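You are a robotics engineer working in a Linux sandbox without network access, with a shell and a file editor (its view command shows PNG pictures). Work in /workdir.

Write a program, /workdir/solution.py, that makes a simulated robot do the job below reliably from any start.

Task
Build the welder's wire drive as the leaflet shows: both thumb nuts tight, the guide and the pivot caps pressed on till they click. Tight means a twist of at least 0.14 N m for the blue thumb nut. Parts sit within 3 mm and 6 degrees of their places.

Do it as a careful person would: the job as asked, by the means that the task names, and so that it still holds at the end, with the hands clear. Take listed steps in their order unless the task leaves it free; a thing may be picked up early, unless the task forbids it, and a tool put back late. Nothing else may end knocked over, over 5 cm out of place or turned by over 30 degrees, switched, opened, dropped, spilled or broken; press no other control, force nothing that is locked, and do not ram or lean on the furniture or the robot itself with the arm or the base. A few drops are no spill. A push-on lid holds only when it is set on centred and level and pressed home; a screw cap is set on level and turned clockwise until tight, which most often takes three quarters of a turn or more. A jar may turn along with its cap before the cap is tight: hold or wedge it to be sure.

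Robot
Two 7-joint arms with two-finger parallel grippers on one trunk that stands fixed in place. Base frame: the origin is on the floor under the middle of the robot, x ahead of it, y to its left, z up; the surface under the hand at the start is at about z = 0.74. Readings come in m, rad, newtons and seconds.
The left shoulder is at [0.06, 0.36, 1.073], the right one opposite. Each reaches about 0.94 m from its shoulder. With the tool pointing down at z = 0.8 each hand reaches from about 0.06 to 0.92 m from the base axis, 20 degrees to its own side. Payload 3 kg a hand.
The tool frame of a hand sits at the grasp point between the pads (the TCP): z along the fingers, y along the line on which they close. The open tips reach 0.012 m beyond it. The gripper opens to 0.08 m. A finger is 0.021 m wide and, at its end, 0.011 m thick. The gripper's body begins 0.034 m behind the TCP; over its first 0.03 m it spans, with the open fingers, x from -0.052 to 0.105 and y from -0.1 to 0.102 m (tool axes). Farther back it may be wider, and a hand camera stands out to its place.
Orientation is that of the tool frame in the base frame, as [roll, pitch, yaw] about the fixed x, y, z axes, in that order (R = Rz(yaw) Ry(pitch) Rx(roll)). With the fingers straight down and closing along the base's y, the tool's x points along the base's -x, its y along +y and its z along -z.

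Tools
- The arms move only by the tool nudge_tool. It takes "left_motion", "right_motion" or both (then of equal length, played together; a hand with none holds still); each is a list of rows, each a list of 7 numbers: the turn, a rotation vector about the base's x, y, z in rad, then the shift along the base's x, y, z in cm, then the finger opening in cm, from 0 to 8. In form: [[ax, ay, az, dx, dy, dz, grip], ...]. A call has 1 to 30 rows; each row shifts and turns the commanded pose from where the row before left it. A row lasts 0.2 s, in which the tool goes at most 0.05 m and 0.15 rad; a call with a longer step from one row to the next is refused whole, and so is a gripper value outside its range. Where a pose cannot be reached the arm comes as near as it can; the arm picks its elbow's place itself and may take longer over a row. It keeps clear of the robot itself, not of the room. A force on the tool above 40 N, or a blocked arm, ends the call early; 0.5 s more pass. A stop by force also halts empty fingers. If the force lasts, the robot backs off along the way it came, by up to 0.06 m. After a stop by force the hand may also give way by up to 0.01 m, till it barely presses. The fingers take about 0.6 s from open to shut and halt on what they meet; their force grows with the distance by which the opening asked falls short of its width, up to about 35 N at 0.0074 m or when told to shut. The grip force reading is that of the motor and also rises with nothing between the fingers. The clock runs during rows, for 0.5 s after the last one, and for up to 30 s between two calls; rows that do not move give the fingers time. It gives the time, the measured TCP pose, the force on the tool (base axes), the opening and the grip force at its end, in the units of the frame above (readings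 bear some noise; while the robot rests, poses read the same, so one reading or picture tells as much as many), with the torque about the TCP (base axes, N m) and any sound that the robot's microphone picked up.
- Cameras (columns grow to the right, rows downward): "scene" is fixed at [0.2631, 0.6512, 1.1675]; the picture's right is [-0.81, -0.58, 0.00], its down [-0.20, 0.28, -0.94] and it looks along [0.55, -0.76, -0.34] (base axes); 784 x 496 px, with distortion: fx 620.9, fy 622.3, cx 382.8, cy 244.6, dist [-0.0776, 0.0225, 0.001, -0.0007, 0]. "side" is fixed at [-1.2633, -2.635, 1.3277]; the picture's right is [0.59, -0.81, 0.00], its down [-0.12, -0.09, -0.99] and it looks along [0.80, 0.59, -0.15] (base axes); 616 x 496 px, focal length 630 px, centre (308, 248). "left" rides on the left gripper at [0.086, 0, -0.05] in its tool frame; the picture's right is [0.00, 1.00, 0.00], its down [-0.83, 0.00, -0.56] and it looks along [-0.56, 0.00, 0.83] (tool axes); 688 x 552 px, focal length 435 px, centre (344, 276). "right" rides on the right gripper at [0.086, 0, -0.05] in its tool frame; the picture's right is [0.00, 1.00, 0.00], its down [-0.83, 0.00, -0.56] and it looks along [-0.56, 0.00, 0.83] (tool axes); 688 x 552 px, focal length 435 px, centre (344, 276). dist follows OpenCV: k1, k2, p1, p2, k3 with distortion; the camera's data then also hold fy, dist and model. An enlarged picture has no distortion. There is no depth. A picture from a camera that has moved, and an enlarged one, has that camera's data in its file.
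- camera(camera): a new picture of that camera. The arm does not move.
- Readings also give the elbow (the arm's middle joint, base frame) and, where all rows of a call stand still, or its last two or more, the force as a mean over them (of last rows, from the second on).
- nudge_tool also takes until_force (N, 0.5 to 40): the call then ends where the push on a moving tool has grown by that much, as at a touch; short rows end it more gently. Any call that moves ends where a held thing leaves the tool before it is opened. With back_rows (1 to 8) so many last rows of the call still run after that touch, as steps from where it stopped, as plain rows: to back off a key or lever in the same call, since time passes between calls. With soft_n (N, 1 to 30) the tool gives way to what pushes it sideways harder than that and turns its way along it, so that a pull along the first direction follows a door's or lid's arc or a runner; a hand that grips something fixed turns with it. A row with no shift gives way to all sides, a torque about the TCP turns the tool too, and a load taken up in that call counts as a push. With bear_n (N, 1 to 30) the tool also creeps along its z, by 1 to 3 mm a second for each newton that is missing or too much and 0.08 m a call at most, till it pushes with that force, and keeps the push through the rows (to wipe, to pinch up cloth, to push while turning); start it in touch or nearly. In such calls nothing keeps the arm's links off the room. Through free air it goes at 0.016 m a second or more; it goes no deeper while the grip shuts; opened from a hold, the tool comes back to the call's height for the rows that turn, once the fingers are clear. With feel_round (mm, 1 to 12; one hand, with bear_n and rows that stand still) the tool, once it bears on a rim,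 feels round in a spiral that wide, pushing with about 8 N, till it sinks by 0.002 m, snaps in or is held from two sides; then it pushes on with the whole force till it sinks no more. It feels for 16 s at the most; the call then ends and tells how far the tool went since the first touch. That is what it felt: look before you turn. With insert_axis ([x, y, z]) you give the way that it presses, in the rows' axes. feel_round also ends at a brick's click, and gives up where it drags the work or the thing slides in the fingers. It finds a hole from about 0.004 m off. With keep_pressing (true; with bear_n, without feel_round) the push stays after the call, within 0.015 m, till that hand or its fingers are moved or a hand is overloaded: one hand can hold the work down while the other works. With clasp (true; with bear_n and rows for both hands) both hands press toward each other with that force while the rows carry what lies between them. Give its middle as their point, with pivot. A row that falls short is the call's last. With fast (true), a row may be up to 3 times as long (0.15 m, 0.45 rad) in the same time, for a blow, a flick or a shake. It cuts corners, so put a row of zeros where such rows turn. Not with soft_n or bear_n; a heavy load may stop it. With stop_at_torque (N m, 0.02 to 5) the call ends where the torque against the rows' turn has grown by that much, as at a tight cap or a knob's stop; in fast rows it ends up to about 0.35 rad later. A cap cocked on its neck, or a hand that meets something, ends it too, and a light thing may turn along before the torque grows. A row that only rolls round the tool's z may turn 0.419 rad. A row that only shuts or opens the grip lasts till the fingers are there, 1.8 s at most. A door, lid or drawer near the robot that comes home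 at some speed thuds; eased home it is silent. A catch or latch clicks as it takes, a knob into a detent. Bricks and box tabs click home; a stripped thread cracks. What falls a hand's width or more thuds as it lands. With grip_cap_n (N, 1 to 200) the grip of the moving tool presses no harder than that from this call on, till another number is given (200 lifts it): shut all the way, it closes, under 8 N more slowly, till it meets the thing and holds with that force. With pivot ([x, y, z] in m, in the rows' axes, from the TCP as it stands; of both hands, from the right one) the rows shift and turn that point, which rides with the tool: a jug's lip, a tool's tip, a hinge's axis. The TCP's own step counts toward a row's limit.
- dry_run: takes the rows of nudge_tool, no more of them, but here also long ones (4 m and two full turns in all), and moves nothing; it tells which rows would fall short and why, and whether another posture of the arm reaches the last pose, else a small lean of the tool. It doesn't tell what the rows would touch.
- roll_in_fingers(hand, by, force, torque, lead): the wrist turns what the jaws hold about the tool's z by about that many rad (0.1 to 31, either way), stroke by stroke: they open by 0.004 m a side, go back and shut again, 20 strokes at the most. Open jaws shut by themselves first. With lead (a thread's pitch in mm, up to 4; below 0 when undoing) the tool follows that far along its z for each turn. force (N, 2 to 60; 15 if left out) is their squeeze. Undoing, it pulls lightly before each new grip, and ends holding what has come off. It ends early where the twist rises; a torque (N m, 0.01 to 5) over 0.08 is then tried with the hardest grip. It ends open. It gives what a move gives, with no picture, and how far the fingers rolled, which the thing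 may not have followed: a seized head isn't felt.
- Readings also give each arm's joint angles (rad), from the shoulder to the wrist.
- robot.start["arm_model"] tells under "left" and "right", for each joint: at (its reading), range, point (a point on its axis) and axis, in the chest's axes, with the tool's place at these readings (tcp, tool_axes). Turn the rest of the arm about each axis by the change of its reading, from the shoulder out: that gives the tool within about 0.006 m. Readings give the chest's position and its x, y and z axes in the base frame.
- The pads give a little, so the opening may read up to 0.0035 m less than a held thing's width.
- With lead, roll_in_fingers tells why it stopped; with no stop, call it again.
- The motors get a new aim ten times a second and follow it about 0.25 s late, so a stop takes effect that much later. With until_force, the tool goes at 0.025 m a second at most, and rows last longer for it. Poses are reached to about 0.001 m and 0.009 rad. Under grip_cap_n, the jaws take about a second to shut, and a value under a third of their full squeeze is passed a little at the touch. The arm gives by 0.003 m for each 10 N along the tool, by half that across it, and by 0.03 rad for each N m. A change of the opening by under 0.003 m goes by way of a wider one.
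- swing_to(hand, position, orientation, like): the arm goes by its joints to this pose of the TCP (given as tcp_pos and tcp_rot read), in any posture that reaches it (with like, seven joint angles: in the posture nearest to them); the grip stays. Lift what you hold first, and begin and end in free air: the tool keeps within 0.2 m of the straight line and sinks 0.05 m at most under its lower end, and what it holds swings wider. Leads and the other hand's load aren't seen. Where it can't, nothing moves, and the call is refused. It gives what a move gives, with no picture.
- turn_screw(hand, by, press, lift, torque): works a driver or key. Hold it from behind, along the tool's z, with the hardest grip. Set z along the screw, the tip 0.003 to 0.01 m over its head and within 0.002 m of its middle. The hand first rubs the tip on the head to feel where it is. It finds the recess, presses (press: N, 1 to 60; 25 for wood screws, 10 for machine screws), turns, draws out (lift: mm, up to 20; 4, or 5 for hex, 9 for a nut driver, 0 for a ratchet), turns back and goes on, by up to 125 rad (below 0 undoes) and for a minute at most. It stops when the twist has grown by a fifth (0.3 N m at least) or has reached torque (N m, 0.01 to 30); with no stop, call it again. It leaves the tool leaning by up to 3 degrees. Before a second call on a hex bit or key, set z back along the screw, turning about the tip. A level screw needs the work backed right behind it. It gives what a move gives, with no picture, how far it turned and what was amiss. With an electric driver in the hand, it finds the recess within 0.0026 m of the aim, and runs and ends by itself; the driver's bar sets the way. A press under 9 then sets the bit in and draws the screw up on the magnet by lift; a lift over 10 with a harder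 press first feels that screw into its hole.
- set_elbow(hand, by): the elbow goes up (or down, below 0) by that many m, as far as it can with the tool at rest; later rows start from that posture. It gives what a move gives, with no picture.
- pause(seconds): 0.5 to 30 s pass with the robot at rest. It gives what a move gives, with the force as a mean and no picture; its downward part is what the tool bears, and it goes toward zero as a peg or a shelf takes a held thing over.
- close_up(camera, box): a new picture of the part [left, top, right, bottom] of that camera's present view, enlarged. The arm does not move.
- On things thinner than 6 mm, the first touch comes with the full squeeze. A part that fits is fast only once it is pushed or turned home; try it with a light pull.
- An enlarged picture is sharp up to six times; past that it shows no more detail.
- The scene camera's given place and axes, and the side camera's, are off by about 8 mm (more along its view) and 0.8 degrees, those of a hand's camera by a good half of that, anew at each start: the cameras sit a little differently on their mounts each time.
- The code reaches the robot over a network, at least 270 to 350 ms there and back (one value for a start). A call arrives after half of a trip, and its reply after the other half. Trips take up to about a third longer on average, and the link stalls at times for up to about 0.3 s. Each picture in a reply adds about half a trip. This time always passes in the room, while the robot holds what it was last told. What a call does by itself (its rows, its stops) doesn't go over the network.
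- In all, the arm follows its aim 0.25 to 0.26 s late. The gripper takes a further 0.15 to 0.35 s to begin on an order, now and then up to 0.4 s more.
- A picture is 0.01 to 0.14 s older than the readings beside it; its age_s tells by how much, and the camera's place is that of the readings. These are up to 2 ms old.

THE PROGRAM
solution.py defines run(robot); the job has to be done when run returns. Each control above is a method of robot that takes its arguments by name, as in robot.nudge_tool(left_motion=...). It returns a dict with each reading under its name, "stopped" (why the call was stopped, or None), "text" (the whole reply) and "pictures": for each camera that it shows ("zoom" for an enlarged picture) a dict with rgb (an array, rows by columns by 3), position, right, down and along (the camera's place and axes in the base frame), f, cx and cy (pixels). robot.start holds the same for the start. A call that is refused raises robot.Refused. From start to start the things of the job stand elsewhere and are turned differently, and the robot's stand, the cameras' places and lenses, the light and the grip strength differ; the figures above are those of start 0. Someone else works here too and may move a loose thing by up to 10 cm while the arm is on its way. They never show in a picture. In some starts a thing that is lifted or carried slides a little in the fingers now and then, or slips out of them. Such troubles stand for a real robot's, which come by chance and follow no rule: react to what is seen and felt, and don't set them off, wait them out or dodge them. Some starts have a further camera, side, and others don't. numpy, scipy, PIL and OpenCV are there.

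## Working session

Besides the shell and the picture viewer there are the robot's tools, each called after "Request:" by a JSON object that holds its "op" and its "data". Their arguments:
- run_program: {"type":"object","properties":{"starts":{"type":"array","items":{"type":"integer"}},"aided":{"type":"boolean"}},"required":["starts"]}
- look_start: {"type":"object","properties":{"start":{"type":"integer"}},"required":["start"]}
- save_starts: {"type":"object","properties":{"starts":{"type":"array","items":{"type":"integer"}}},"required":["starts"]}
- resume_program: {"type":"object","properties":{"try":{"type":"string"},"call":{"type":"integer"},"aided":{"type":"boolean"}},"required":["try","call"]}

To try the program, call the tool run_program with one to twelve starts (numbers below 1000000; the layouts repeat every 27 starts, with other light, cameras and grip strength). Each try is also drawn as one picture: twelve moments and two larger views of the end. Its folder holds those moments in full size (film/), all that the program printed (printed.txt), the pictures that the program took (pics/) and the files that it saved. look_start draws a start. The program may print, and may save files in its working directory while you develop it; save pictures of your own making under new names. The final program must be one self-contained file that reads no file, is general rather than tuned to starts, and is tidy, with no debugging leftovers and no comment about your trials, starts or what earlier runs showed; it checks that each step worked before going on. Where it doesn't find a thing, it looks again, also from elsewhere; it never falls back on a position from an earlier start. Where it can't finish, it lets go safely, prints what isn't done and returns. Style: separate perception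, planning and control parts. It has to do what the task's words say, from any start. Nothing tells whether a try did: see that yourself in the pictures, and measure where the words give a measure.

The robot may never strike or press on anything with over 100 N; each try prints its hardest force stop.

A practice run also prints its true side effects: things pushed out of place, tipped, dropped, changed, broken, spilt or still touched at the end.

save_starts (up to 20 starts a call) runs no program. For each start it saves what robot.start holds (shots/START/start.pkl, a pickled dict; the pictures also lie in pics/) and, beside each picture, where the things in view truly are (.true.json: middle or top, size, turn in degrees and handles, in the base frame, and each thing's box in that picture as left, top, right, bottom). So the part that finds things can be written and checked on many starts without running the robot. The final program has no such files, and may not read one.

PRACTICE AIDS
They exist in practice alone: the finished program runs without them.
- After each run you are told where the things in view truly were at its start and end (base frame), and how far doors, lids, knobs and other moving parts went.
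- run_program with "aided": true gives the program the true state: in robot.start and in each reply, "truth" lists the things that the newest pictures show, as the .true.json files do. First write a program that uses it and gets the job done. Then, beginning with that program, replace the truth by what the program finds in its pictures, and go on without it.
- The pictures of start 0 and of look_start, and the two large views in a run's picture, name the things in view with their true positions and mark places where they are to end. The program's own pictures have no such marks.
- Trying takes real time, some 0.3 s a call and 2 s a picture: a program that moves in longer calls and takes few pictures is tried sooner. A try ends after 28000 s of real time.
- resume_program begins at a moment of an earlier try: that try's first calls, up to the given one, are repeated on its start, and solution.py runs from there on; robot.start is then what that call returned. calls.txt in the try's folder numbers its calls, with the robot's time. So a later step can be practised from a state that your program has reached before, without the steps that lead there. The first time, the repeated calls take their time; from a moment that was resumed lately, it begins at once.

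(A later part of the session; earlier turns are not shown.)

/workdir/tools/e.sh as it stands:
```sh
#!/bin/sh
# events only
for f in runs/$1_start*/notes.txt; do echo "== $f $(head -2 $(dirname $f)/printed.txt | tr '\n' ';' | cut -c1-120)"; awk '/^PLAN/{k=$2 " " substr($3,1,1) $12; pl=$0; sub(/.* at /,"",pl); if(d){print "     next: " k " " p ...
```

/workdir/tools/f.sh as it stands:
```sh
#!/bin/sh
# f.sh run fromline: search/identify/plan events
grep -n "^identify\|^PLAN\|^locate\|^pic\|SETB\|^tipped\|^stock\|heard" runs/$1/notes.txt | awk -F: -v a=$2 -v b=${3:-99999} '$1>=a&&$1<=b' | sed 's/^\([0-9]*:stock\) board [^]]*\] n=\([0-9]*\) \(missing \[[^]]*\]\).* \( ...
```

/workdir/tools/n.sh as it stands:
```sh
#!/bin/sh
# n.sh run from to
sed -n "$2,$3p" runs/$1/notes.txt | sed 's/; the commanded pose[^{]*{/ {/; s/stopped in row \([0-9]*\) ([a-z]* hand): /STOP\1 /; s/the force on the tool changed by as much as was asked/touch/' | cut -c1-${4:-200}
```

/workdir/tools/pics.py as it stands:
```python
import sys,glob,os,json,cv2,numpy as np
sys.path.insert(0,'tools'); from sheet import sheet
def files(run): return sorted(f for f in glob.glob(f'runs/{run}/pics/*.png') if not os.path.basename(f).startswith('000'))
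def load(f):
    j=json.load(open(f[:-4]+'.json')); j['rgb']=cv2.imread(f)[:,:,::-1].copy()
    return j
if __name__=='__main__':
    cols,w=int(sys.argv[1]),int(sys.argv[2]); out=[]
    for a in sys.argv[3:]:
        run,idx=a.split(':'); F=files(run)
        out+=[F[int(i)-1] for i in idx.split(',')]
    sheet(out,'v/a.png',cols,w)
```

Request:
{"op": "run_program", "data": {"starts": [139,216,244,248,249,250,251,252,253,254,255,256]}}

```text
start 139: the program ran to its end; ended at 760 s after 363 calls; force stops 0; side effects: none; picture: runs/021_start139/film.png
truly, at the start (base frame, m): drive plate middle [0.688, 0.294, 0.787], turned -170.0 degrees; brass pinion middle [0.673, -0.015, 0.77], turned 150.0 degrees; black roll gear middle [0.686, 0.042, 0.768], turned -104.0 degrees; silver feed roll middle [0.639, -0.127, 0.766], turned -104.0 degrees; red pressure arm middle [0.855, -0.01, 0.773], turned -104.0 degrees; black roll gear middle [0.764, 0.022, 0.768], turned -104.0 degrees; silver feed roll middle [0.759, -0.146, 0.766], turned -8.0 degrees; red pressure arm middle [0.829, -0.116, 0.773], turned -104.0 degrees; blue thumb nut middle [0.718, -0.059, 0.77], turned -104.0 degrees; yellow pivot cap middle [0.823, -0.198, 0.767], turned 172.0 degrees; blue thumb nut middle [0.696, -0.095, 0.77], turned -15.0 degrees; yellow pivot cap middle [0.756, -0.031, 0.767], turned 159.0 degrees; white wire guide middle [0.804, -0.029, 0.774], turned -104.0 degrees; drive parts board middle [0.748, -0.061, 0.75], turned -104.0 degrees
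truly, at the end (base frame, m): drive plate middle [0.687, 0.294, 0.787], turned -170.0 degrees; brass pinion middle [0.677, 0.354, 0.796], turned 161.0 degrees; black roll gear middle [0.651, 0.325, 0.794], turned -122.0 degrees; silver feed roll middle [0.711, 0.335, 0.808], turned -104.0 degrees; red pressure arm middle [0.636, 0.289, 0.815], turned 8.0 degrees; black roll gear middle [0.711, 0.336, 0.794], turned -75.0 degrees; silver feed roll middle [0.651, 0.325, 0.808], turned -6.0 degrees; red pressure arm middle [0.737, 0.307, 0.815], turned -170.0 degrees; blue thumb nut middle [0.71, 0.336, 0.824], turned -178.0 degrees; yellow pivot cap middle [0.613, 0.286, 0.833], turned 172.0 degrees; blue thumb nut middle [0.651, 0.325, 0.824], turned -78.0 degrees; yellow pivot cap middle [0.76, 0.312, 0.833], turned 160.0 degrees; white wire guide middle [0.684, 0.312, 0.806], turned -170.0 degrees

start 216: the program ran to its end; ended at 1185 s after 578 calls; force stops 0; side effects: none; picture: runs/021_start216/film.png
truly, at the start (base frame, m): drive plate middle [0.759, 0.191, 0.787], turned 15.0 degrees; brass pinion middle [0.714, -0.11, 0.77], turned 173.0 degrees; black roll gear middle [0.768, -0.007, 0.768], turned 96.0 degrees; silver feed roll middle [0.69, -0.179, 0.766], turned -110.0 degrees; red pressure arm middle [0.906, -0.103, 0.773], turned 160.0 degrees; black roll gear middle [0.848, -0.035, 0.768], turned 145.0 degrees; silver feed roll middle [0.756, -0.202, 0.766], turned -110.0 degrees; red pressure arm middle [0.88, -0.187, 0.773], turned -110.0 degrees; blue thumb nut middle [0.753, -0.072, 0.77], turned -114.0 degrees; yellow pivot cap middle [0.791, -0.17, 0.767], turned 147.0 degrees; blue thumb nut middle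 [0.83, -0.138, 0.77], turned -110.0 degrees; yellow pivot cap middle [0.839, -0.235, 0.767], turned -74.0 degrees; white wire guide middle [0.803, -0.088, 0.774], turned 19.0 degrees
truly, at the end (base frame, m): drive plate middle [0.758, 0.191, 0.787], turned 15.0 degrees; brass pinion middle [0.774, 0.133, 0.796], turned -131.0 degrees; black roll gear middle [0.739, 0.148, 0.794], turned 15.0 degrees; silver feed roll middle [0.739, 0.148, 0.808], turned -110.0 degrees; red pressure arm middle [0.809, 0.2, 0.815], turned -164.0 degrees; black roll gear middle [0.796, 0.163, 0.794], turned 133.0 degrees; silver feed roll middle [0.797, 0.163, 0.808], turned -111.0 degrees; red pressure arm middle [0.71, 0.174, 0.815], turned 17.0 degrees; blue thumb nut middle [0.739, 0.148, 0.824], turned 162.0 degrees; blue thumb nut middle [0.797, 0.163, 0.824], turned 166.0 degrees; yellow pivot cap middle [0.832, 0.206, 0.833], turned -75.0 degrees; white wire guide middle [0.763, 0.174, 0.806], turned 15.0 degrees

start 244: the program ran to its end; ended at 760 s after 374 calls; force stops 0; side effects: none; picture: runs/021_start244/film.png
truly, at the start (base frame, m): drive plate middle [0.646, 0.218, 0.787], turned 90.0 degrees; brass pinion middle [0.628, -0.066, 0.77], turned -90.0 degrees; black roll gear middle [0.619, 0.033, 0.768], turned 163.0 degrees; silver feed roll middle [0.628, -0.151, 0.766], turned -90.0 degrees; red pressure arm middle [0.809, 0.015, 0.773], turned -90.0 degrees; black roll gear middle [0.712, 0.024, 0.768], turned -90.0 degrees; silver feed roll middle [0.698, -0.151, 0.766], turned -90.0 degrees; red pressure arm middle [0.81, -0.095, 0.773], turned -90.0 degrees; blue thumb nut middle [0.702, -0.033, 0.77], turned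 115.0 degrees; yellow pivot cap middle [0.673, -0.097, 0.767], turned -15.0 degrees; blue thumb nut middle [0.761, -0.16, 0.77], turned -118.0 degrees; yellow pivot cap middle [0.752, -0.117, 0.767], turned 38.0 degrees; white wire guide middle [0.617, -0.021, 0.774], turned -78.0 degrees; drive parts board middle [0.718, -0.061, 0.75], turned -90.0 degrees
truly, at the end (base frame, m): drive plate middle [0.645, 0.218, 0.787], turned 90.0 degrees; brass pinion middle [0.706, 0.219, 0.796], turned -82.0 degrees; black roll gear middle [0.682, 0.248, 0.794], turned 162.0 degrees; silver feed roll middle [0.683, 0.189, 0.808], turned -90.0 degrees; red pressure arm middle [0.649, 0.269, 0.815], turned -91.0 degrees; black roll gear middle [0.683, 0.189, 0.794], turned -90.0 degrees; silver feed roll middle [0.682, 0.249, 0.808], turned -90.0 degrees; red pressure arm middle [0.649, 0.167, 0.815], turned 93.0 degrees; blue thumb nut middle [0.682, 0.189, 0.824], turned 5.0 degrees; yellow pivot cap middle [0.651, 0.143, 0.833], turned -15.0 degrees; blue thumb nut middle [0.682, 0.249, 0.824], turned -2.0 degrees; yellow pivot cap middle [0.65, 0.293, 0.833], turned 36.0 degrees; white wire guide middle [0.664, 0.218, 0.806], turned -90.0 degrees

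start 248: the program ran to its end; ended at 794 s after 373 calls; force stops 0; side effects: none; picture: runs/021_start248/film.png
truly, at the start (base frame, m): drive plate middle [0.709, 0.244, 0.787], turned -88.0 degrees; brass pinion middle [0.649, -0.067, 0.77], turned 103.0 degrees; black roll gear middle [0.706, 0.039, 0.768], turned -119.0 degrees; silver feed roll middle [0.618, -0.112, 0.766], turned -119.0 degrees; red pressure arm middle [0.857, -0.054, 0.773], turned -119.0 degrees; black roll gear middle [0.776, 0.001, 0.768], turned -119.0 degrees; silver feed roll middle [0.679, -0.146, 0.766], turned -119.0 degrees; red pressure arm middle [0.804, -0.15, 0.773], turned -119.0 degrees; blue thumb nut middle [0.683, -0.015, 0.77], turned -70.0 degrees; yellow pivot cap middle [0.752, -0.142, 0.767], turned -119.0 degrees; blue thumb nut middle [0.712, -0.108, 0.77], turned -141.0 degrees; yellow pivot cap middle [0.716, -0.061, 0.767], turned 48.0 degrees; white wire guide middle [0.835, -0.003, 0.774], turned 2.0 degrees; drive parts board middle [0.74, -0.076, 0.75], turned -119.0 degrees
truly, at the end (base frame, m): drive plate middle [0.707, 0.243, 0.787], turned -88.0 degrees; brass pinion middle [0.646, 0.241, 0.796], turned 103.0 degrees; black roll gear middle [0.669, 0.272, 0.794], turned -108.0 degrees; silver feed roll middle [0.669, 0.272, 0.808], turned -119.0 degrees; red pressure arm middle [0.705, 0.192, 0.815], turned 90.0 degrees; black roll gear middle [0.671, 0.212, 0.794], turned -119.0 degrees; silver feed roll middle [0.671, 0.212, 0.808], turned -119.0 degrees; red pressure arm middle [0.701, 0.294, 0.815], turned -86.0 degrees; blue thumb nut middle [0.669, 0.272, 0.824], turned -156.0 degrees; yellow pivot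 cap middle [0.705, 0.168, 0.833], turned -118.0 degrees; blue thumb nut middle [0.671, 0.212, 0.824], turned -172.0 degrees; yellow pivot cap middle [0.7, 0.318, 0.833], turned 47.0 degrees; white wire guide middle [0.689, 0.243, 0.806], turned -90.0 degrees

start 249: the program ran to its end; ended at 902 s after 427 calls; force stops 0; side effects: none; picture: runs/021_start249/film.png
truly, at the start (base frame, m): drive plate middle [0.785, 0.165, 0.787], turned -154.0 degrees; brass pinion middle [0.627, -0.205, 0.77], turned 5.0 degrees; black roll gear middle [0.623, -0.089, 0.768], turned 155.0 degrees; silver feed roll middle [0.667, -0.267, 0.766], turned 103.0 degrees; red pressure arm middle [0.812, -0.053, 0.773], turned 14.0 degrees; black roll gear middle [0.72, -0.113, 0.768], turned 177.0 degrees; silver feed roll middle [0.719, -0.264, 0.766], turned -83.0 degrees; red pressure arm middle [0.844, -0.234, 0.773], turned 110.0 degrees; blue thumb nut middle [0.793, -0.258, 0.77], turned 100.0 degrees; yellow pivot cap middle [0.711, -0.203, 0.767], turned -112.0 degrees; blue thumb nut middle [0.756, -0.173, 0.77], turned -83.0 degrees; yellow pivot cap middle [0.796, -0.173, 0.767], turned -81.0 degrees; white wire guide middle [0.772, -0.1, 0.774], turned 44.0 degrees; drive parts board middle [0.728, -0.172, 0.75], turned -83.0 degrees
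truly, at the end (base frame, m): drive plate middle [0.784, 0.165, 0.787], turned -154.0 degrees; brass pinion middle [0.758, 0.22, 0.796], turned 11.0 degrees; black roll gear middle [0.795, 0.211, 0.794], turned 157.0 degrees; silver feed roll middle [0.795, 0.212, 0.808], turned 103.0 degrees; red pressure arm middle [0.828, 0.192, 0.815], turned -154.0 degrees; black roll gear middle [0.741, 0.185, 0.794], turned 78.0 degrees; silver feed roll middle [0.741, 0.185, 0.808], turned -84.0 degrees; red pressure arm middle [0.737, 0.147, 0.815], turned 26.0 degrees; blue thumb nut middle [0.741, 0.185, 0.824], turned 29.0 degrees; yellow pivot cap middle [0.85, 0.202, 0.833], turned -107.0 degrees; blue thumb nut middle [0.795, 0.212, 0.824], turned -144.0 degrees; yellow pivot cap middle [0.715, 0.137, 0.833], turned -81.0 degrees; white wire guide middle [0.776, 0.182, 0.806], turned 26.0 degrees; drive parts board middle [0.728, -0.172, 0.75], turned -83.0 degrees
truly, parts that move: brown mailer front wall turns from 90 (shut) to 0 (open) degrees: 0 at the start, 0 to 0 on the way, 0 at the end

start 250: the program ran to its end; ended at 808 s after 395 calls; force stops 0; side effects: none; picture: runs/021_start250/film.png
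truly, at the start (base frame, m): drive plate middle [0.759, 0.238, 0.787], turned 63.0 degrees; brass pinion middle [0.647, -0.113, 0.77], turned 151.0 degrees; black roll gear middle [0.669, -0.046, 0.768], turned -105.0 degrees; silver feed roll middle [0.604, -0.229, 0.766], turned 5.0 degrees; red pressure arm middle [0.837, -0.101, 0.773], turned -105.0 degrees; black roll gear middle [0.746, -0.067, 0.768], turned -105.0 degrees; silver feed roll middle [0.686, -0.232, 0.766], turned -105.0 degrees; red pressure arm middle [0.809, -0.207, 0.773], turned -105.0 degrees; blue thumb nut middle [0.706, -0.13, 0.77], turned 40.0 degrees; yellow pivot cap middle [0.74, -0.177, 0.767], turned 28.0 degrees; blue thumb nut middle [0.767, -0.132, 0.77], turned 126.0 degrees; yellow pivot cap middle [0.732, -0.266, 0.767], turned 123.0 degrees; white wire guide middle [0.667, -0.176, 0.774], turned -29.0 degrees; drive parts board middle [0.729, -0.15, 0.75], turned -105.0 degrees
truly, at the end (base frame, m): drive plate middle [0.759, 0.238, 0.787], turned 63.0 degrees; brass pinion middle [0.813, 0.21, 0.796], turned 150.0 degrees; black roll gear middle [0.778, 0.194, 0.794], turned -106.0 degrees; silver feed roll middle [0.778, 0.195, 0.808], turned 5.0 degrees; red pressure arm middle [0.786, 0.281, 0.815], turned -118.0 degrees; black roll gear middle [0.805, 0.248, 0.794], turned -6.0 degrees; silver feed roll middle [0.805, 0.248, 0.808], turned -105.0 degrees; red pressure arm middle [0.739, 0.19, 0.815], turned 63.0 degrees; blue thumb nut middle [0.778, 0.194, 0.824], turned -32.0 degrees; yellow pivot cap middle [0.729, 0.169, 0.833], turned 28.0 degrees; blue thumb nut middle [0.805, 0.248, 0.824], turned 23.0 degrees; yellow pivot cap middle [0.797, 0.302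, 0.833], turned 120.0 degrees; white wire guide middle [0.775, 0.229, 0.806], turned 63.0 degrees; drive parts board middle [0.729, -0.15, 0.75], turned -105.0 degrees

start 251: the program ran to its end; ended at 848 s after 393 calls; force stops 0; side effects: none; picture: runs/021_start251/film.png
truly, at the start (base frame, m): drive plate middle [0.771, 0.165, 0.787], turned -139.0 degrees; brass pinion middle [0.632, -0.127, 0.77], turned -102.0 degrees; black roll gear middle [0.656, -0.04, 0.768], turned -102.0 degrees; silver feed roll middle [0.614, -0.21, 0.766], turned -102.0 degrees; red pressure arm middle [0.739, -0.03, 0.773], turned 167.0 degrees; black roll gear middle [0.717, -0.087, 0.768], turned 105.0 degrees; silver feed roll middle [0.682, -0.225, 0.766], turned -102.0 degrees; red pressure arm middle [0.828, -0.153, 0.773], turned -90.0 degrees; blue thumb nut middle [0.69, -0.14, 0.77], turned -102.0 degrees; yellow pivot cap middle [0.751, -0.201, 0.767], turned -102.0 degrees; blue thumb nut middle [0.796, -0.237, 0.77], turned -89.0 degrees; yellow pivot cap middle [0.74, -0.248, 0.767], turned -102.0 degrees; white wire guide middle [0.841, -0.078, 0.774], turned -132.0 degrees; drive parts board middle [0.721, -0.141, 0.75], turned -102.0 degrees
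truly, at the end (base frame, m): drive plate middle [0.771, 0.165, 0.787], turned -139.0 degrees; brass pinion middle [0.731, 0.211, 0.796], turned -102.0 degrees; black roll gear middle [0.724, 0.173, 0.794], turned -105.0 degrees; silver feed roll middle [0.77, 0.212, 0.808], turned -112.0 degrees; red pressure arm middle [0.807, 0.202, 0.815], turned -138.0 degrees; black roll gear middle [0.77, 0.213, 0.794], turned 105.0 degrees; silver feed roll middle [0.724, 0.173, 0.808], turned -103.0 degrees; red pressure arm middle [0.73, 0.135, 0.815], turned 41.0 degrees; blue thumb nut middle [0.77, 0.212, 0.824], turned -119.0 degrees; yellow pivot cap middle [0.825, 0.218, 0.833], turned -103.0 degrees; blue thumb nut middle [0.724, 0.173, 0.824], turned 19.0 degrees; yellow pivot cap middle [0.711, 0.119, 0.833], turned -102.0 degrees; white wire guide middle [0.759, 0.179, 0.806], turned -139.0 degrees; drive parts board middle [0.721, -0.141, 0.75], turned -102.0 degrees

start 252: the program ran to its end; ended at 731 s after 340 calls; force stops 0; side effects: none; picture: runs/021_start252/film.png
truly, at the start (base frame, m): drive plate middle [0.654, 0.286, 0.787], turned -78.0 degrees; brass pinion middle [0.608, 0.005, 0.77], turned -53.0 degrees; black roll gear middle [0.6, 0.092, 0.768], turned -102.0 degrees; silver feed roll middle [0.624, -0.095, 0.766], turned -87.0 degrees; red pressure arm middle [0.797, 0.081, 0.773], turned -87.0 degrees; black roll gear middle [0.699, 0.084, 0.768], turned -87.0 degrees; silver feed roll middle [0.684, -0.101, 0.766], turned 10.0 degrees; red pressure arm middle [0.799, -0.067, 0.773], turned 96.0 degrees; blue thumb nut middle [0.694, 0.024, 0.77], turned 10.0 degrees; yellow pivot cap middle [0.724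, -0.036, 0.767], turned -170.0 degrees; blue thumb nut middle [0.782, 0.005, 0.77], turned -38.0 degrees; yellow pivot cap middle [0.757, -0.098, 0.767], turned -87.0 degrees; white wire guide middle [0.735, 0.035, 0.774], turned -63.0 degrees; drive parts board middle [0.709, -0.001, 0.75], turned -87.0 degrees
truly, at the end (base frame, m): drive plate middle [0.654, 0.286, 0.787], turned -78.0 degrees; brass pinion middle [0.594, 0.274, 0.796], turned -54.0 degrees; black roll gear middle [0.624, 0.249, 0.794], turned -102.0 degrees; silver feed roll middle [0.611, 0.308, 0.808], turned -97.0 degrees; red pressure arm middle [0.66, 0.235, 0.815], turned 101.0 degrees; black roll gear middle [0.612, 0.308, 0.794], turned -74.0 degrees; silver feed roll middle [0.624, 0.249, 0.808], turned 11.0 degrees; red pressure arm middle [0.639, 0.335, 0.815], turned -77.0 degrees; blue thumb nut middle [0.611, 0.308, 0.824], turned -75.0 degrees; yellow pivot cap middle [0.634, 0.359, 0.833], turned -169.0 degrees; blue thumb nut middle [0.624, 0.249, 0.824], turned 8.0 degrees; yellow pivot cap middle [0.665, 0.212, 0.833], turned -87.0 degrees; white wire guide middle [0.636, 0.282, 0.806], turned -78.0 degrees

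start 253: the program ran to its end; ended at 426 s after 178 calls; force stops 0; side effects: none; picture: runs/021_start253/film.png
truly, at the start (base frame, m): drive plate middle [0.772, 0.313, 0.787], turned -151.0 degrees; brass pinion middle [0.667, -0.096, 0.77], turned 153.0 degrees; black roll gear middle [0.653, 0.01, 0.768], turned -77.0 degrees; silver feed roll middle [0.688, -0.161, 0.766], turned -77.0 degrees; red pressure arm middle [0.828, 0.042, 0.773], turned -77.0 degrees; black roll gear middle [0.731, 0.028, 0.768], turned -77.0 degrees; silver feed roll middle [0.805, -0.149, 0.766], turned 129.0 degrees; red pressure arm middle [0.853, -0.065, 0.773], turned -77.0 degrees; blue thumb nut middle [0.789, -0.081, 0.77], turned -168.0 degrees; yellow pivot cap middle [0.781, 0.058, 0.767], turned -43.0 degrees; blue thumb nut middle [0.783, -0.025, 0.77], turned -69.0 degrees; yellow pivot cap middle [0.876, -0.129, 0.767], turned 34.0 degrees; white wire guide middle [0.735, -0.101, 0.774], turned -5.0 degrees; drive parts board middle [0.755, -0.053, 0.75], turned -77.0 degrees
truly, at the end (base frame, m): drive plate middle [0.772, 0.313, 0.787], turned -151.0 degrees; brass pinion middle [0.667, -0.096, 0.77], turned 153.0 degrees; black roll gear middle [0.664, 0.071, 0.759], turned -65.0 degrees; silver feed roll middle [0.688, -0.161, 0.766], turned -77.0 degrees; red pressure arm middle [0.828, 0.042, 0.773], turned -77.0 degrees; black roll gear middle [0.781, 0.36, 0.794], turned -77.0 degrees; silver feed roll middle [0.805, -0.149, 0.766], turned 129.0 degrees; red pressure arm middle [0.853, -0.065, 0.773], turned -77.0 degrees; blue thumb nut middle [0.789, -0.081, 0.77], turned -168.0 degrees; yellow pivot cap middle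 [0.781, 0.058, 0.767], turned -43.0 degrees; blue thumb nut middle [0.783, -0.025, 0.77], turned -69.0 degrees; yellow pivot cap middle [0.876, -0.129, 0.767], turned 34.0 degrees; white wire guide middle [0.735, -0.101, 0.774], turned -5.0 degrees
Stopped: the black roll gear isn't where it was
Not done: black roll gear at (30, -8) mm on the plate
Not done: brass pinion at (0, -32) mm on the plate
Not done: white wire guide at (0, 11) mm on the plate
Not done: silver feed roll at (-30, -8) mm on the plate
Not done: silver feed roll at (30, -8) mm on the plate
Not done: blue thumb nut at (-30, -8) mm on the plate
Not done: blue thumb nut at (30, -8) mm on the plate
Not done: red pressure arm at (-75, 24) mm on the plate
Not done: red pressure arm at (75, 24) mm on the plate
Not done: yellow pivot cap at (-75, 24) mm on the plate
Not done: yellow pivot cap at (75, 24) mm on the plate

start 254: the program ran to its end; ended at 730 s after 357 calls; force stops 0; side effects: none; picture: runs/021_start254/film.png
truly, at the start (base frame, m): drive plate middle [0.668, 0.254, 0.787], turned -94.0 degrees; brass pinion middle [0.617, -0.09, 0.77], turned 34.0 degrees; black roll gear middle [0.639, 0.024, 0.768], turned -94.0 degrees; silver feed roll middle [0.64, -0.165, 0.766], turned 43.0 degrees; red pressure arm middle [0.821, 0.021, 0.773], turned 77.0 degrees; black roll gear middle [0.715, 0.033, 0.768], turned -121.0 degrees; silver feed roll middle [0.69, -0.107, 0.766], turned 55.0 degrees; red pressure arm middle [0.807, -0.107, 0.773], turned -94.0 degrees; blue thumb nut middle [0.701, -0.048, 0.77], turned -93.0 degrees; yellow pivot cap middle [0.819, -0.175, 0.767], turned -162.0 degrees; blue thumb nut middle [0.745, -0.073, 0.77], turned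 -94.0 degrees; yellow pivot cap middle [0.772, -0.012, 0.767], turned -6.0 degrees; white wire guide middle [0.651, -0.043, 0.774], turned 23.0 degrees; drive parts board middle [0.718, -0.066, 0.75], turned -94.0 degrees
truly, at the end (base frame, m): drive plate middle [0.668, 0.254, 0.787], turned -94.0 degrees; brass pinion middle [0.607, 0.258, 0.796], turned 35.0 degrees; black roll gear middle [0.629, 0.227, 0.794], turned -94.0 degrees; silver feed roll middle [0.629, 0.226, 0.808], turned 43.0 degrees; red pressure arm middle [0.66, 0.203, 0.815], turned 85.0 degrees; black roll gear middle [0.633, 0.286, 0.794], turned -118.0 degrees; silver feed roll middle [0.633, 0.286, 0.808], turned 56.0 degrees; red pressure arm middle [0.667, 0.305, 0.815], turned -94.0 degrees; blue thumb nut middle [0.633, 0.286, 0.824], turned -20.0 degrees; yellow pivot cap middle [0.658, 0.179, 0.833], turned -162.0 degrees; blue thumb nut middle [0.629, 0.226, 0.824], turned -165.0 degrees; yellow pivot cap middle [0.668, 0.329, 0.833], turned -10.0 degrees; white wire guide middle [0.649, 0.255, 0.806], turned 86.0 degrees

start 255: the program ran to its end; ended at 729 s after 342 calls; force stops 0; side effects: none; picture: runs/021_start255/film.png
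truly, at the start (base frame, m): drive plate middle [0.682, 0.294, 0.787], turned -28.0 degrees; brass pinion middle [0.621, -0.033, 0.77], turned -104.0 degrees; black roll gear middle [0.641, 0.061, 0.768], turned 32.0 degrees; silver feed roll middle [0.61, -0.129, 0.766], turned -47.0 degrees; red pressure arm middle [0.817, 0.003, 0.773], turned -104.0 degrees; black roll gear middle [0.725, 0.035, 0.768], turned -104.0 degrees; silver feed roll middle [0.669, -0.132, 0.766], turned -104.0 degrees; red pressure arm middle [0.791, -0.104, 0.773], turned -104.0 degrees; blue thumb nut middle [0.699, -0.022, 0.77], turned 108.0 degrees; yellow pivot cap middle [0.738, -0.109, 0.767], turned -104.0 degrees; blue thumb nut middle [0.76, -0.168, 0.77], turned 78.0 degrees; yellow pivot cap middle [0.761, -0.055, 0.767], turned -136.0 degrees; white wire guide middle [0.689, -0.079, 0.774], turned -143.0 degrees; drive parts board middle [0.71, -0.049, 0.75], turned -104.0 degrees
truly, at the end (base frame, m): drive plate middle [0.681, 0.294, 0.787], turned -29.0 degrees; brass pinion middle [0.652, 0.24, 0.796], turned -108.0 degrees; black roll gear middle [0.637, 0.276, 0.794], turned 34.0 degrees; silver feed roll middle [0.69, 0.247, 0.808], turned -47.0 degrees; red pressure arm middle [0.724, 0.265, 0.815], turned 151.0 degrees; black roll gear middle [0.69, 0.247, 0.794], turned -111.0 degrees; silver feed roll middle [0.638, 0.276, 0.808], turned -104.0 degrees; red pressure arm middle [0.635, 0.314, 0.815], turned -28.0 degrees; blue thumb nut middle [0.637, 0.275, 0.824], turned 25.0 degrees; yellow pivot cap middle [0.745, 0.253, 0.833], turned -104.0 degrees; blue thumb nut middle [0.69, 0.247, 0.824], turned 73.0 degrees; yellow pivot cap middle [0.613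, 0.325, 0.833], turned -137.0 degrees; white wire guide middle [0.673, 0.277, 0.806], turned 151.0 degrees

start 256: the program ran to its end; ended at 932 s after 438 calls; force stops 0; side effects: none; picture: runs/021_start256/film.png
truly, at the start (base frame, m): drive plate middle [0.733, 0.183, 0.787], turned 52.0 degrees; brass pinion middle [0.694, -0.222, 0.77], turned -59.0 degrees; black roll gear middle [0.659, -0.083, 0.768], turned -75.0 degrees; silver feed roll middle [0.806, -0.13, 0.766], turned -167.0 degrees; red pressure arm middle [0.818, -0.042, 0.773], turned 14.0 degrees; black roll gear middle [0.736, -0.062, 0.768], turned -75.0 degrees; silver feed roll middle [0.768, -0.235, 0.766], turned -75.0 degrees; red pressure arm middle [0.861, -0.151, 0.773], turned -75.0 degrees; blue thumb nut middle [0.739, -0.175, 0.77], turned 108.0 degrees; yellow pivot cap middle [0.791, -0.181, 0.767], turned 24.0 degrees; blue thumb nut middle [0.816, -0.224, 0.77], turned 108.0 degrees; yellow pivot cap middle [0.886, -0.215, 0.767], turned 131.0 degrees; white wire guide middle [0.688, -0.146, 0.774], turned 160.0 degrees; drive parts board middle [0.764, -0.143, 0.75], turned -75.0 degrees
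truly, at the end (base frame, m): drive plate middle [0.732, 0.184, 0.787], turned 52.0 degrees; brass pinion middle [0.78, 0.146, 0.796], turned -56.0 degrees; black roll gear middle [0.743, 0.137, 0.794], turned -74.0 degrees; silver feed roll middle [0.743, 0.137, 0.808], turned -168.0 degrees; red pressure arm middle [0.704, 0.141, 0.815], turned 53.0 degrees; black roll gear middle [0.78, 0.184, 0.794], turned -55.0 degrees; silver feed roll middle [0.78, 0.184, 0.808], turned -75.0 degrees; red pressure arm middle [0.767, 0.221, 0.815], turned -129.0 degrees; blue thumb nut middle [0.743, 0.137, 0.824], turned 26.0 degrees; yellow pivot cap middle [0.69, 0.122, 0.833], turned 23.0 degrees; blue thumb nut middle [0.78, 0.184, 0.824], turned 14.0 degrees; yellow pivot cap middle [0.782, 0.24, 0.833], turned -9.0 degrees; white wire guide middle [0.747, 0.172, 0.806], turned -128.0 degrees
```

```bash
cd /workdir; sh tools/e.sh 021 | cut -c1-220; grep -c "^harder" runs/021*/notes.txt; sh tools/f.sh 021_start253 128 | head -60
```

```text
== runs/021_start139/notes.txt 
== runs/021_start216/notes.txt 
 pinion l4: SETBACK the brass pinion at (0, -32) mm on the plate isn't down on its seat line 322
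 next: pinion l0 [777. 133. 820.] to [777. 133. 787.] 
 pinion l0: SETBACK the brass pinion at (0, -32) mm on the plate won't go down line 385
 next: pinion l0 [777. 133. 811.] to [777. 133. 787.] 
 pinion l0: SETBACK the fingers met something beside the brass pinion line 401
 next: pinion l0 [776. 133. 811.] to [777. 133. 787.] 
 pinion l0: SETBACK the fingers met something beside the brass pinion line 419
 next: pinion l0 [776. 133. 811.] to [777. 133. 787.] 
 guide l0: SETBACK the white wire guide isn't where it was line 484
 next: guide l0 [734. -33. 789.] to [765. 174. 793.] 
 nut r-4: SETBACK the blue thumb nut isn't where it was line 729
 next: nut r-4 [ 829. -139. 785.] to [738. -4. 761.] 
 arm l0: SETBACK the red pressure arm isn't where it was line 912
 next: arm l0 [682. 20. 765.] to [833. 207. 803.] 
== runs/021_start244/notes.txt 
 arm l12: SETBACK the red pressure arm isn't where it was line 573
 next: arm r4 [807. -61. 786.] to [720. -21. 760.] 
 cap l0: SETBACK the yellow pivot cap isn't where it was line 698
 next: cap l0 [ 620. -163. 775.] to [648. 293. 826.] 
== runs/021_start248/notes.txt 
 arm r0: SETBACK the red pressure arm isn't where it was line 518
 next: arm r0 [ 789. -139. 784.] to [665. -90. 760.] 
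== runs/021_start249/notes.txt 
== runs/021_start250/notes.txt 
== runs/021_start251/notes.txt 
 arm r12: SETBACK the red pressure arm isn't where it was line 580
 next: arm r4 [815. -82. 786.] to [ 633. -134. 760.] 
== runs/021_start252/notes.txt 
== runs/021_start253/notes.txt Stopped: the black roll gear isn't where it was;Not done: black roll gear at (30, -8) mm on the plate;
 gear l0: SETBACK the drive plate has moved line 159
 next: gear l0 [654. 9. 775.] to [779. 361. 786.] 
 DROP gear l0 [654. 9. 775.] to [779. 361. 786.] stop p[699. 134.1 786.7] line 172
 next: gear l0 [731. 27. 775.] to [779. 361. 786.] 
 gear l-12: SETBACK the black roll gear isn't where it was line 241
 next: gear l0 [659. 71. 764.] to [727. 331. 786.] 
 gear l0: SETBACK the fingers met something beside the black roll gear line 294
 next: gear l-8 [664. 77. 756.] to [727. 331. 786.] 
 gear l-8: SETBACK the black roll gear isn't where it was line 333
 next: gear N PLAN gear None
== runs/021_start254/notes.txt 
== runs/021_start255/notes.txt 
 arm l0: SETBACK the red pressure arm isn't where it was line 568
 next: arm l0 [614. -98. 784.] to [744. 252. 802.] 
== runs/021_start256/notes.txt 
 guide l4: SETBACK the white wire guide isn't where it was line 251
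 next: guide r0 [ 714. -208. 788.] to [ 652. -108. 760.] 
runs/021_start139/notes.txt:5
runs/021_start216/notes.txt:20
runs/021_start244/notes.txt:4
runs/021_start248/notes.txt:5
runs/021_start249/notes.txt:5
runs/021_start250/notes.txt:4
runs/021_start251/notes.txt:3
runs/021_start252/notes.txt:1
runs/021_start253/notes.txt:1
runs/021_start254/notes.txt:3
runs/021_start255/notes.txt:3
runs/021_start256/notes.txt:3
130:stock 12 missing [] last gear[654. 9. 760.]
131:stock 12 missing [] last gear[654. 9. 760.]
132:PLAN gear left cost 0.7 w48 askew 0 seat True lean 0 yaw 10->10 at [731. 27. 775.] to [779. 360. 786.] 
p11 (gear 0.68) p12 (gear 0.64) p13 p14 p15 159:SETBACK the drive plate has moved
160:PLAN gear left cost 0.7 w48 askew 0 seat True lean 0 yaw 10->10 at [654. 9. 775.] to [779. 361. 786.] 
p16 (gear 0.70) p17 (gear 0.63) p18 173:SETBACK the left hand was stopped on its way: stopped in row 9 (left hand): the held thing left the tool; the commanded pose is no
p19 p20 p21 p22 p23 185:stock 11 missing ['gear'] last gear[731. 27. 760.]
p24 p25 p26 p27 p28 203:stock 12 missing [] last gear[664. 77. 740.]
204:PLAN gear left cost 0.7 w48 askew 0 seat True lean 0 yaw 10->10 at [731. 27. 775.] to [779. 361. 786.] 
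p29 (gear 0.67) p30 (gear 0.60) p31 p32 p33 p34 p35 234:PLAN gear left cost 5.4 w20 askew 0 seat False lean -12 yaw -80->-80 at [665. 76. 766.] to [695. -35. 760.] 
p36 (gear 0.36) p37 (gear 0.29) 241:SETBACK the black roll gear isn't where it was
p38 p39 p40 p41 p42 p43 p44 260:stock 10 missing ['gear'] last nut[773. -22. 760.]
p45 p46 p47 p48 p49 274:stock 10 missing ['gear'] last nut[773. -22. 760.]
p50 p51 p52 285:stock 11 missing [] last gear[659. 71. 740.]
286:PLAN gear left cost 3.6 w20 askew 0 seat True lean 0 yaw -80->-50 at [659. 71. 764.] to [727. 331. 786.] 
p53 (gear 0.44) p54 (gear 0.27) 294:SETBACK the fingers met something beside the black roll gear
p55 p56 p57 p58 p59 p60 p61 p62 p63 p64 p65 327:stock 11 missing [] last gear[664. 78. 740.]
328:PLAN gear left cost 3.0 w48 askew 0 seat True lean -8 yaw -80->30 at [664. 77. 756.] to [727. 331. 786.] 
p66 (gear 0.39) 333:SETBACK the black roll gear isn't where it was
p67 p68 p69 p70 p71 p72 p73 p74 p75 359:stock 11 missing [] last gear[659. 71. 740.]
360:PLAN gear None
```

View /workdir/runs/021_start253/film.png

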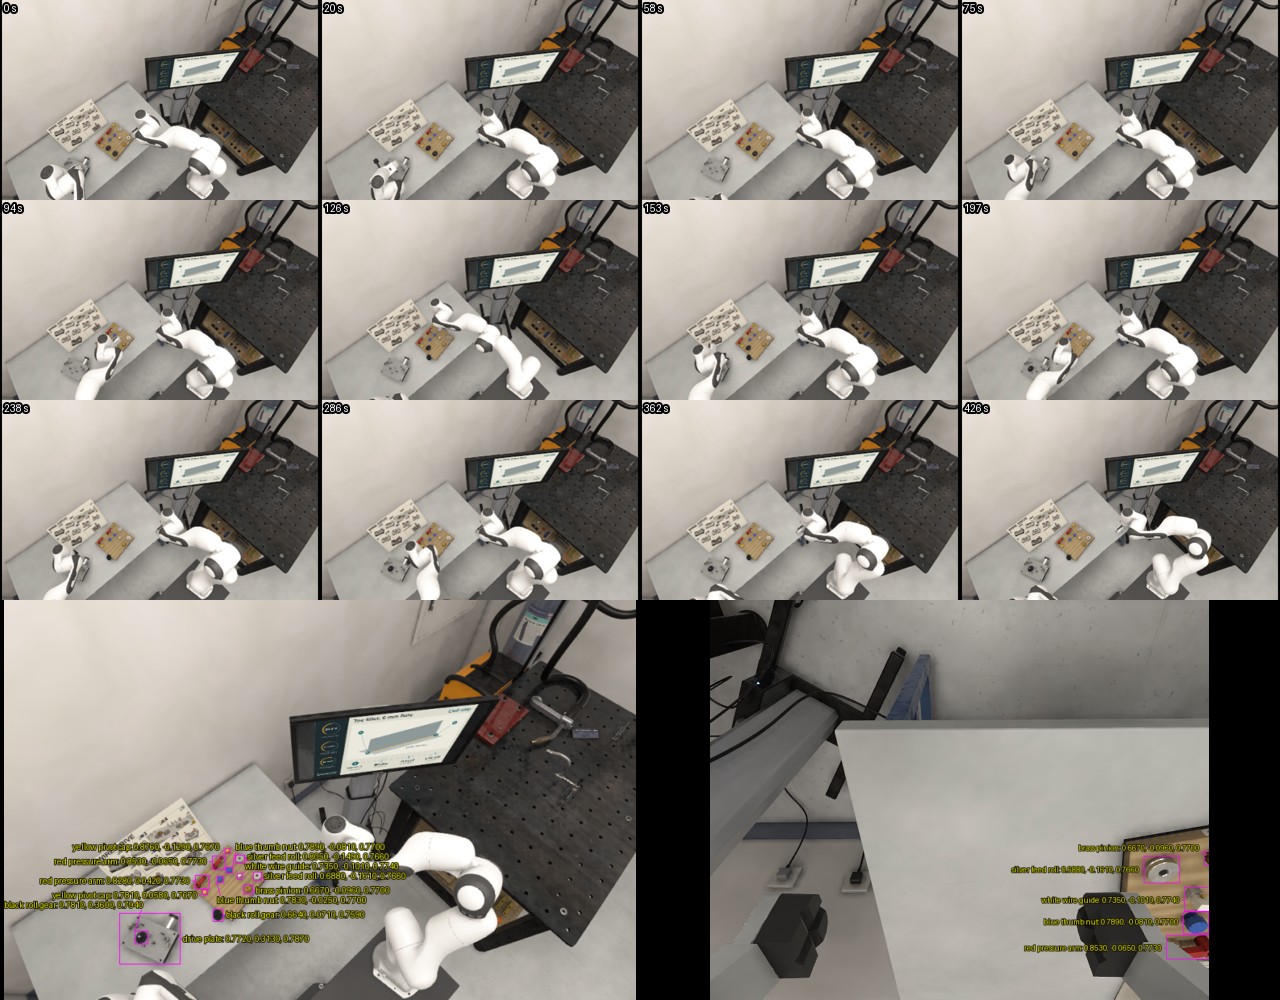

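```bash
cd /workdir && sh tools/n.sh 021_start253 143 175 220; python3 tools/pics.py 4 390 021_start253:13,14,27,28,36,37,53,54
```

```text
hold [ -0.89   0.   -14.67] -9.77
path [784, 784, 784, 784, 784, 784, 784, 811, 811, 811, 836, 848, 848, 848, 848, 848, 848, 844, 844]
play l t74.6 p[780.8 360.1 845.7] y10 F[-0.4, -0.4, -1.6] M[0.01, 0.04, -0.01] o46.6 g38.4  {} [ 0.54 -0.25  0.8 ]
pic 14 left
platescore 0.04
plate score 0.15 []
path [844, 844, 848, 848, 848, 848, 848, 848, 836, 811, 811, 811, 784, 784, 784, 784, 784, 784, 784]
play l t80.6 p[731.9  26.3 785. ] y10 F[0.4, 0.1, -0.6] M[0.01, 0.01, 0.01] o46.6 g37.9  {} [ 1.27 -0.67  0.13]
play l t83.0 p[731.5  26.8 774.4] y10 F[0.1, -0.2, -0.1] M[0.04, 0.02, 0.01] o46.6 g38.1 STOP8 touch {'until_force': 3} [ 0.87 -0.17  2.53]
set down [ 0.87 -0.17 -0.47]
play l t84.7 p[731.5  26.8 774.4] y10 F[-0.6, -0.1, 0.1] M[-0.01, -0.04, 0.02] o56.5 g0.1  {} [0. 0. 0.]
play l t87.1 p[730.6  24.9 882.9] y10 F[-0.1, -0.1, 0.0] M[0.0, -0.01, -0.01] o56.5 g0.1  {} [-0.9 -1.9  0.7]
play l t90.3 p[662.2 341.1 997. ] y-1 F[0.0, -0.4, 0.3] M[-0.03, -0.03, 0.0] o56.5 g0.1  {} [-0.87 -0.48 -3.44]
pic 15 left
plate score 4 [0, 1, 2, 3]
plate [0.05 0.37 0.  ] 0.02
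SETBACK the drive plate has moved
PLAN gear left cost 0.7 w48 askew 0 seat True lean 0 yaw 10->10 at [654.   9. 775.] to [779. 361. 786.]  
play l t94.0 p[653.8  11.  880.1] y10 F[0.3, 0.2, -0.6] M[0.0, 0.02, -0.02] o56.5 g0.0  {} [ 0.3   1.75 -2.07]
pic 16 left
locate gear 0.70 [-1.6  0.8  0. ]
play l t96.2 p[650.2   9.5 809.8] y10 F[0.3, 0.2, 0.5] M[-0.01, 0.04, 0.0] o56.5 g0.0  {} [-1.71 -0.61 -0.36]
pic 17 left
locate gear 0.63 [0. 0. 0.]
play l t99.1 p[651.1   9.9 775.1] y10 F[0.0, 0.2, 0.5] M[0.02, 0.02, 0.02] o56.5 g0.1  {'until_force': 5} [-0.85 -0.29  0.4 ]
play l t100.8 p[651.1  10.2 774.9] y10 F[0.0, -1.2, 0.2] M[0.07, 0.01, -0.01] o46.7 g38.1  {} [-0.6   0.1   0.08]
pic 18 left
hold [  0.47   0.   -14.7 ] -10.00
path [784, 784, 784, 784, 784, 784, 784, 784, 811, 811, 811, 826, 848, 848, 848, 848, 848, 848, 844, 844]
play l t103.9 p[699.  134.1 786.7] y10 F[1.0, -0.2, -0.2] M[-0.06, 0.04, 0.0] o0.0 g28.0 STOP9 the held thing left the tool {} [ -79.89 -226.43  -58.2 ]
SETBACK the left hand was stopped on its way: STOP9 the held thing left the tool; the commanded pose is now the measured one
play l t106.9 p[635.5 153.1 913.2] y-20 F[-0.4, 0.6, -0.2] M[-0.03, 0.0, -0.03] o0.0 g28.3  {} [-1.44 -2.94  0.11]
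pic 19 left
```

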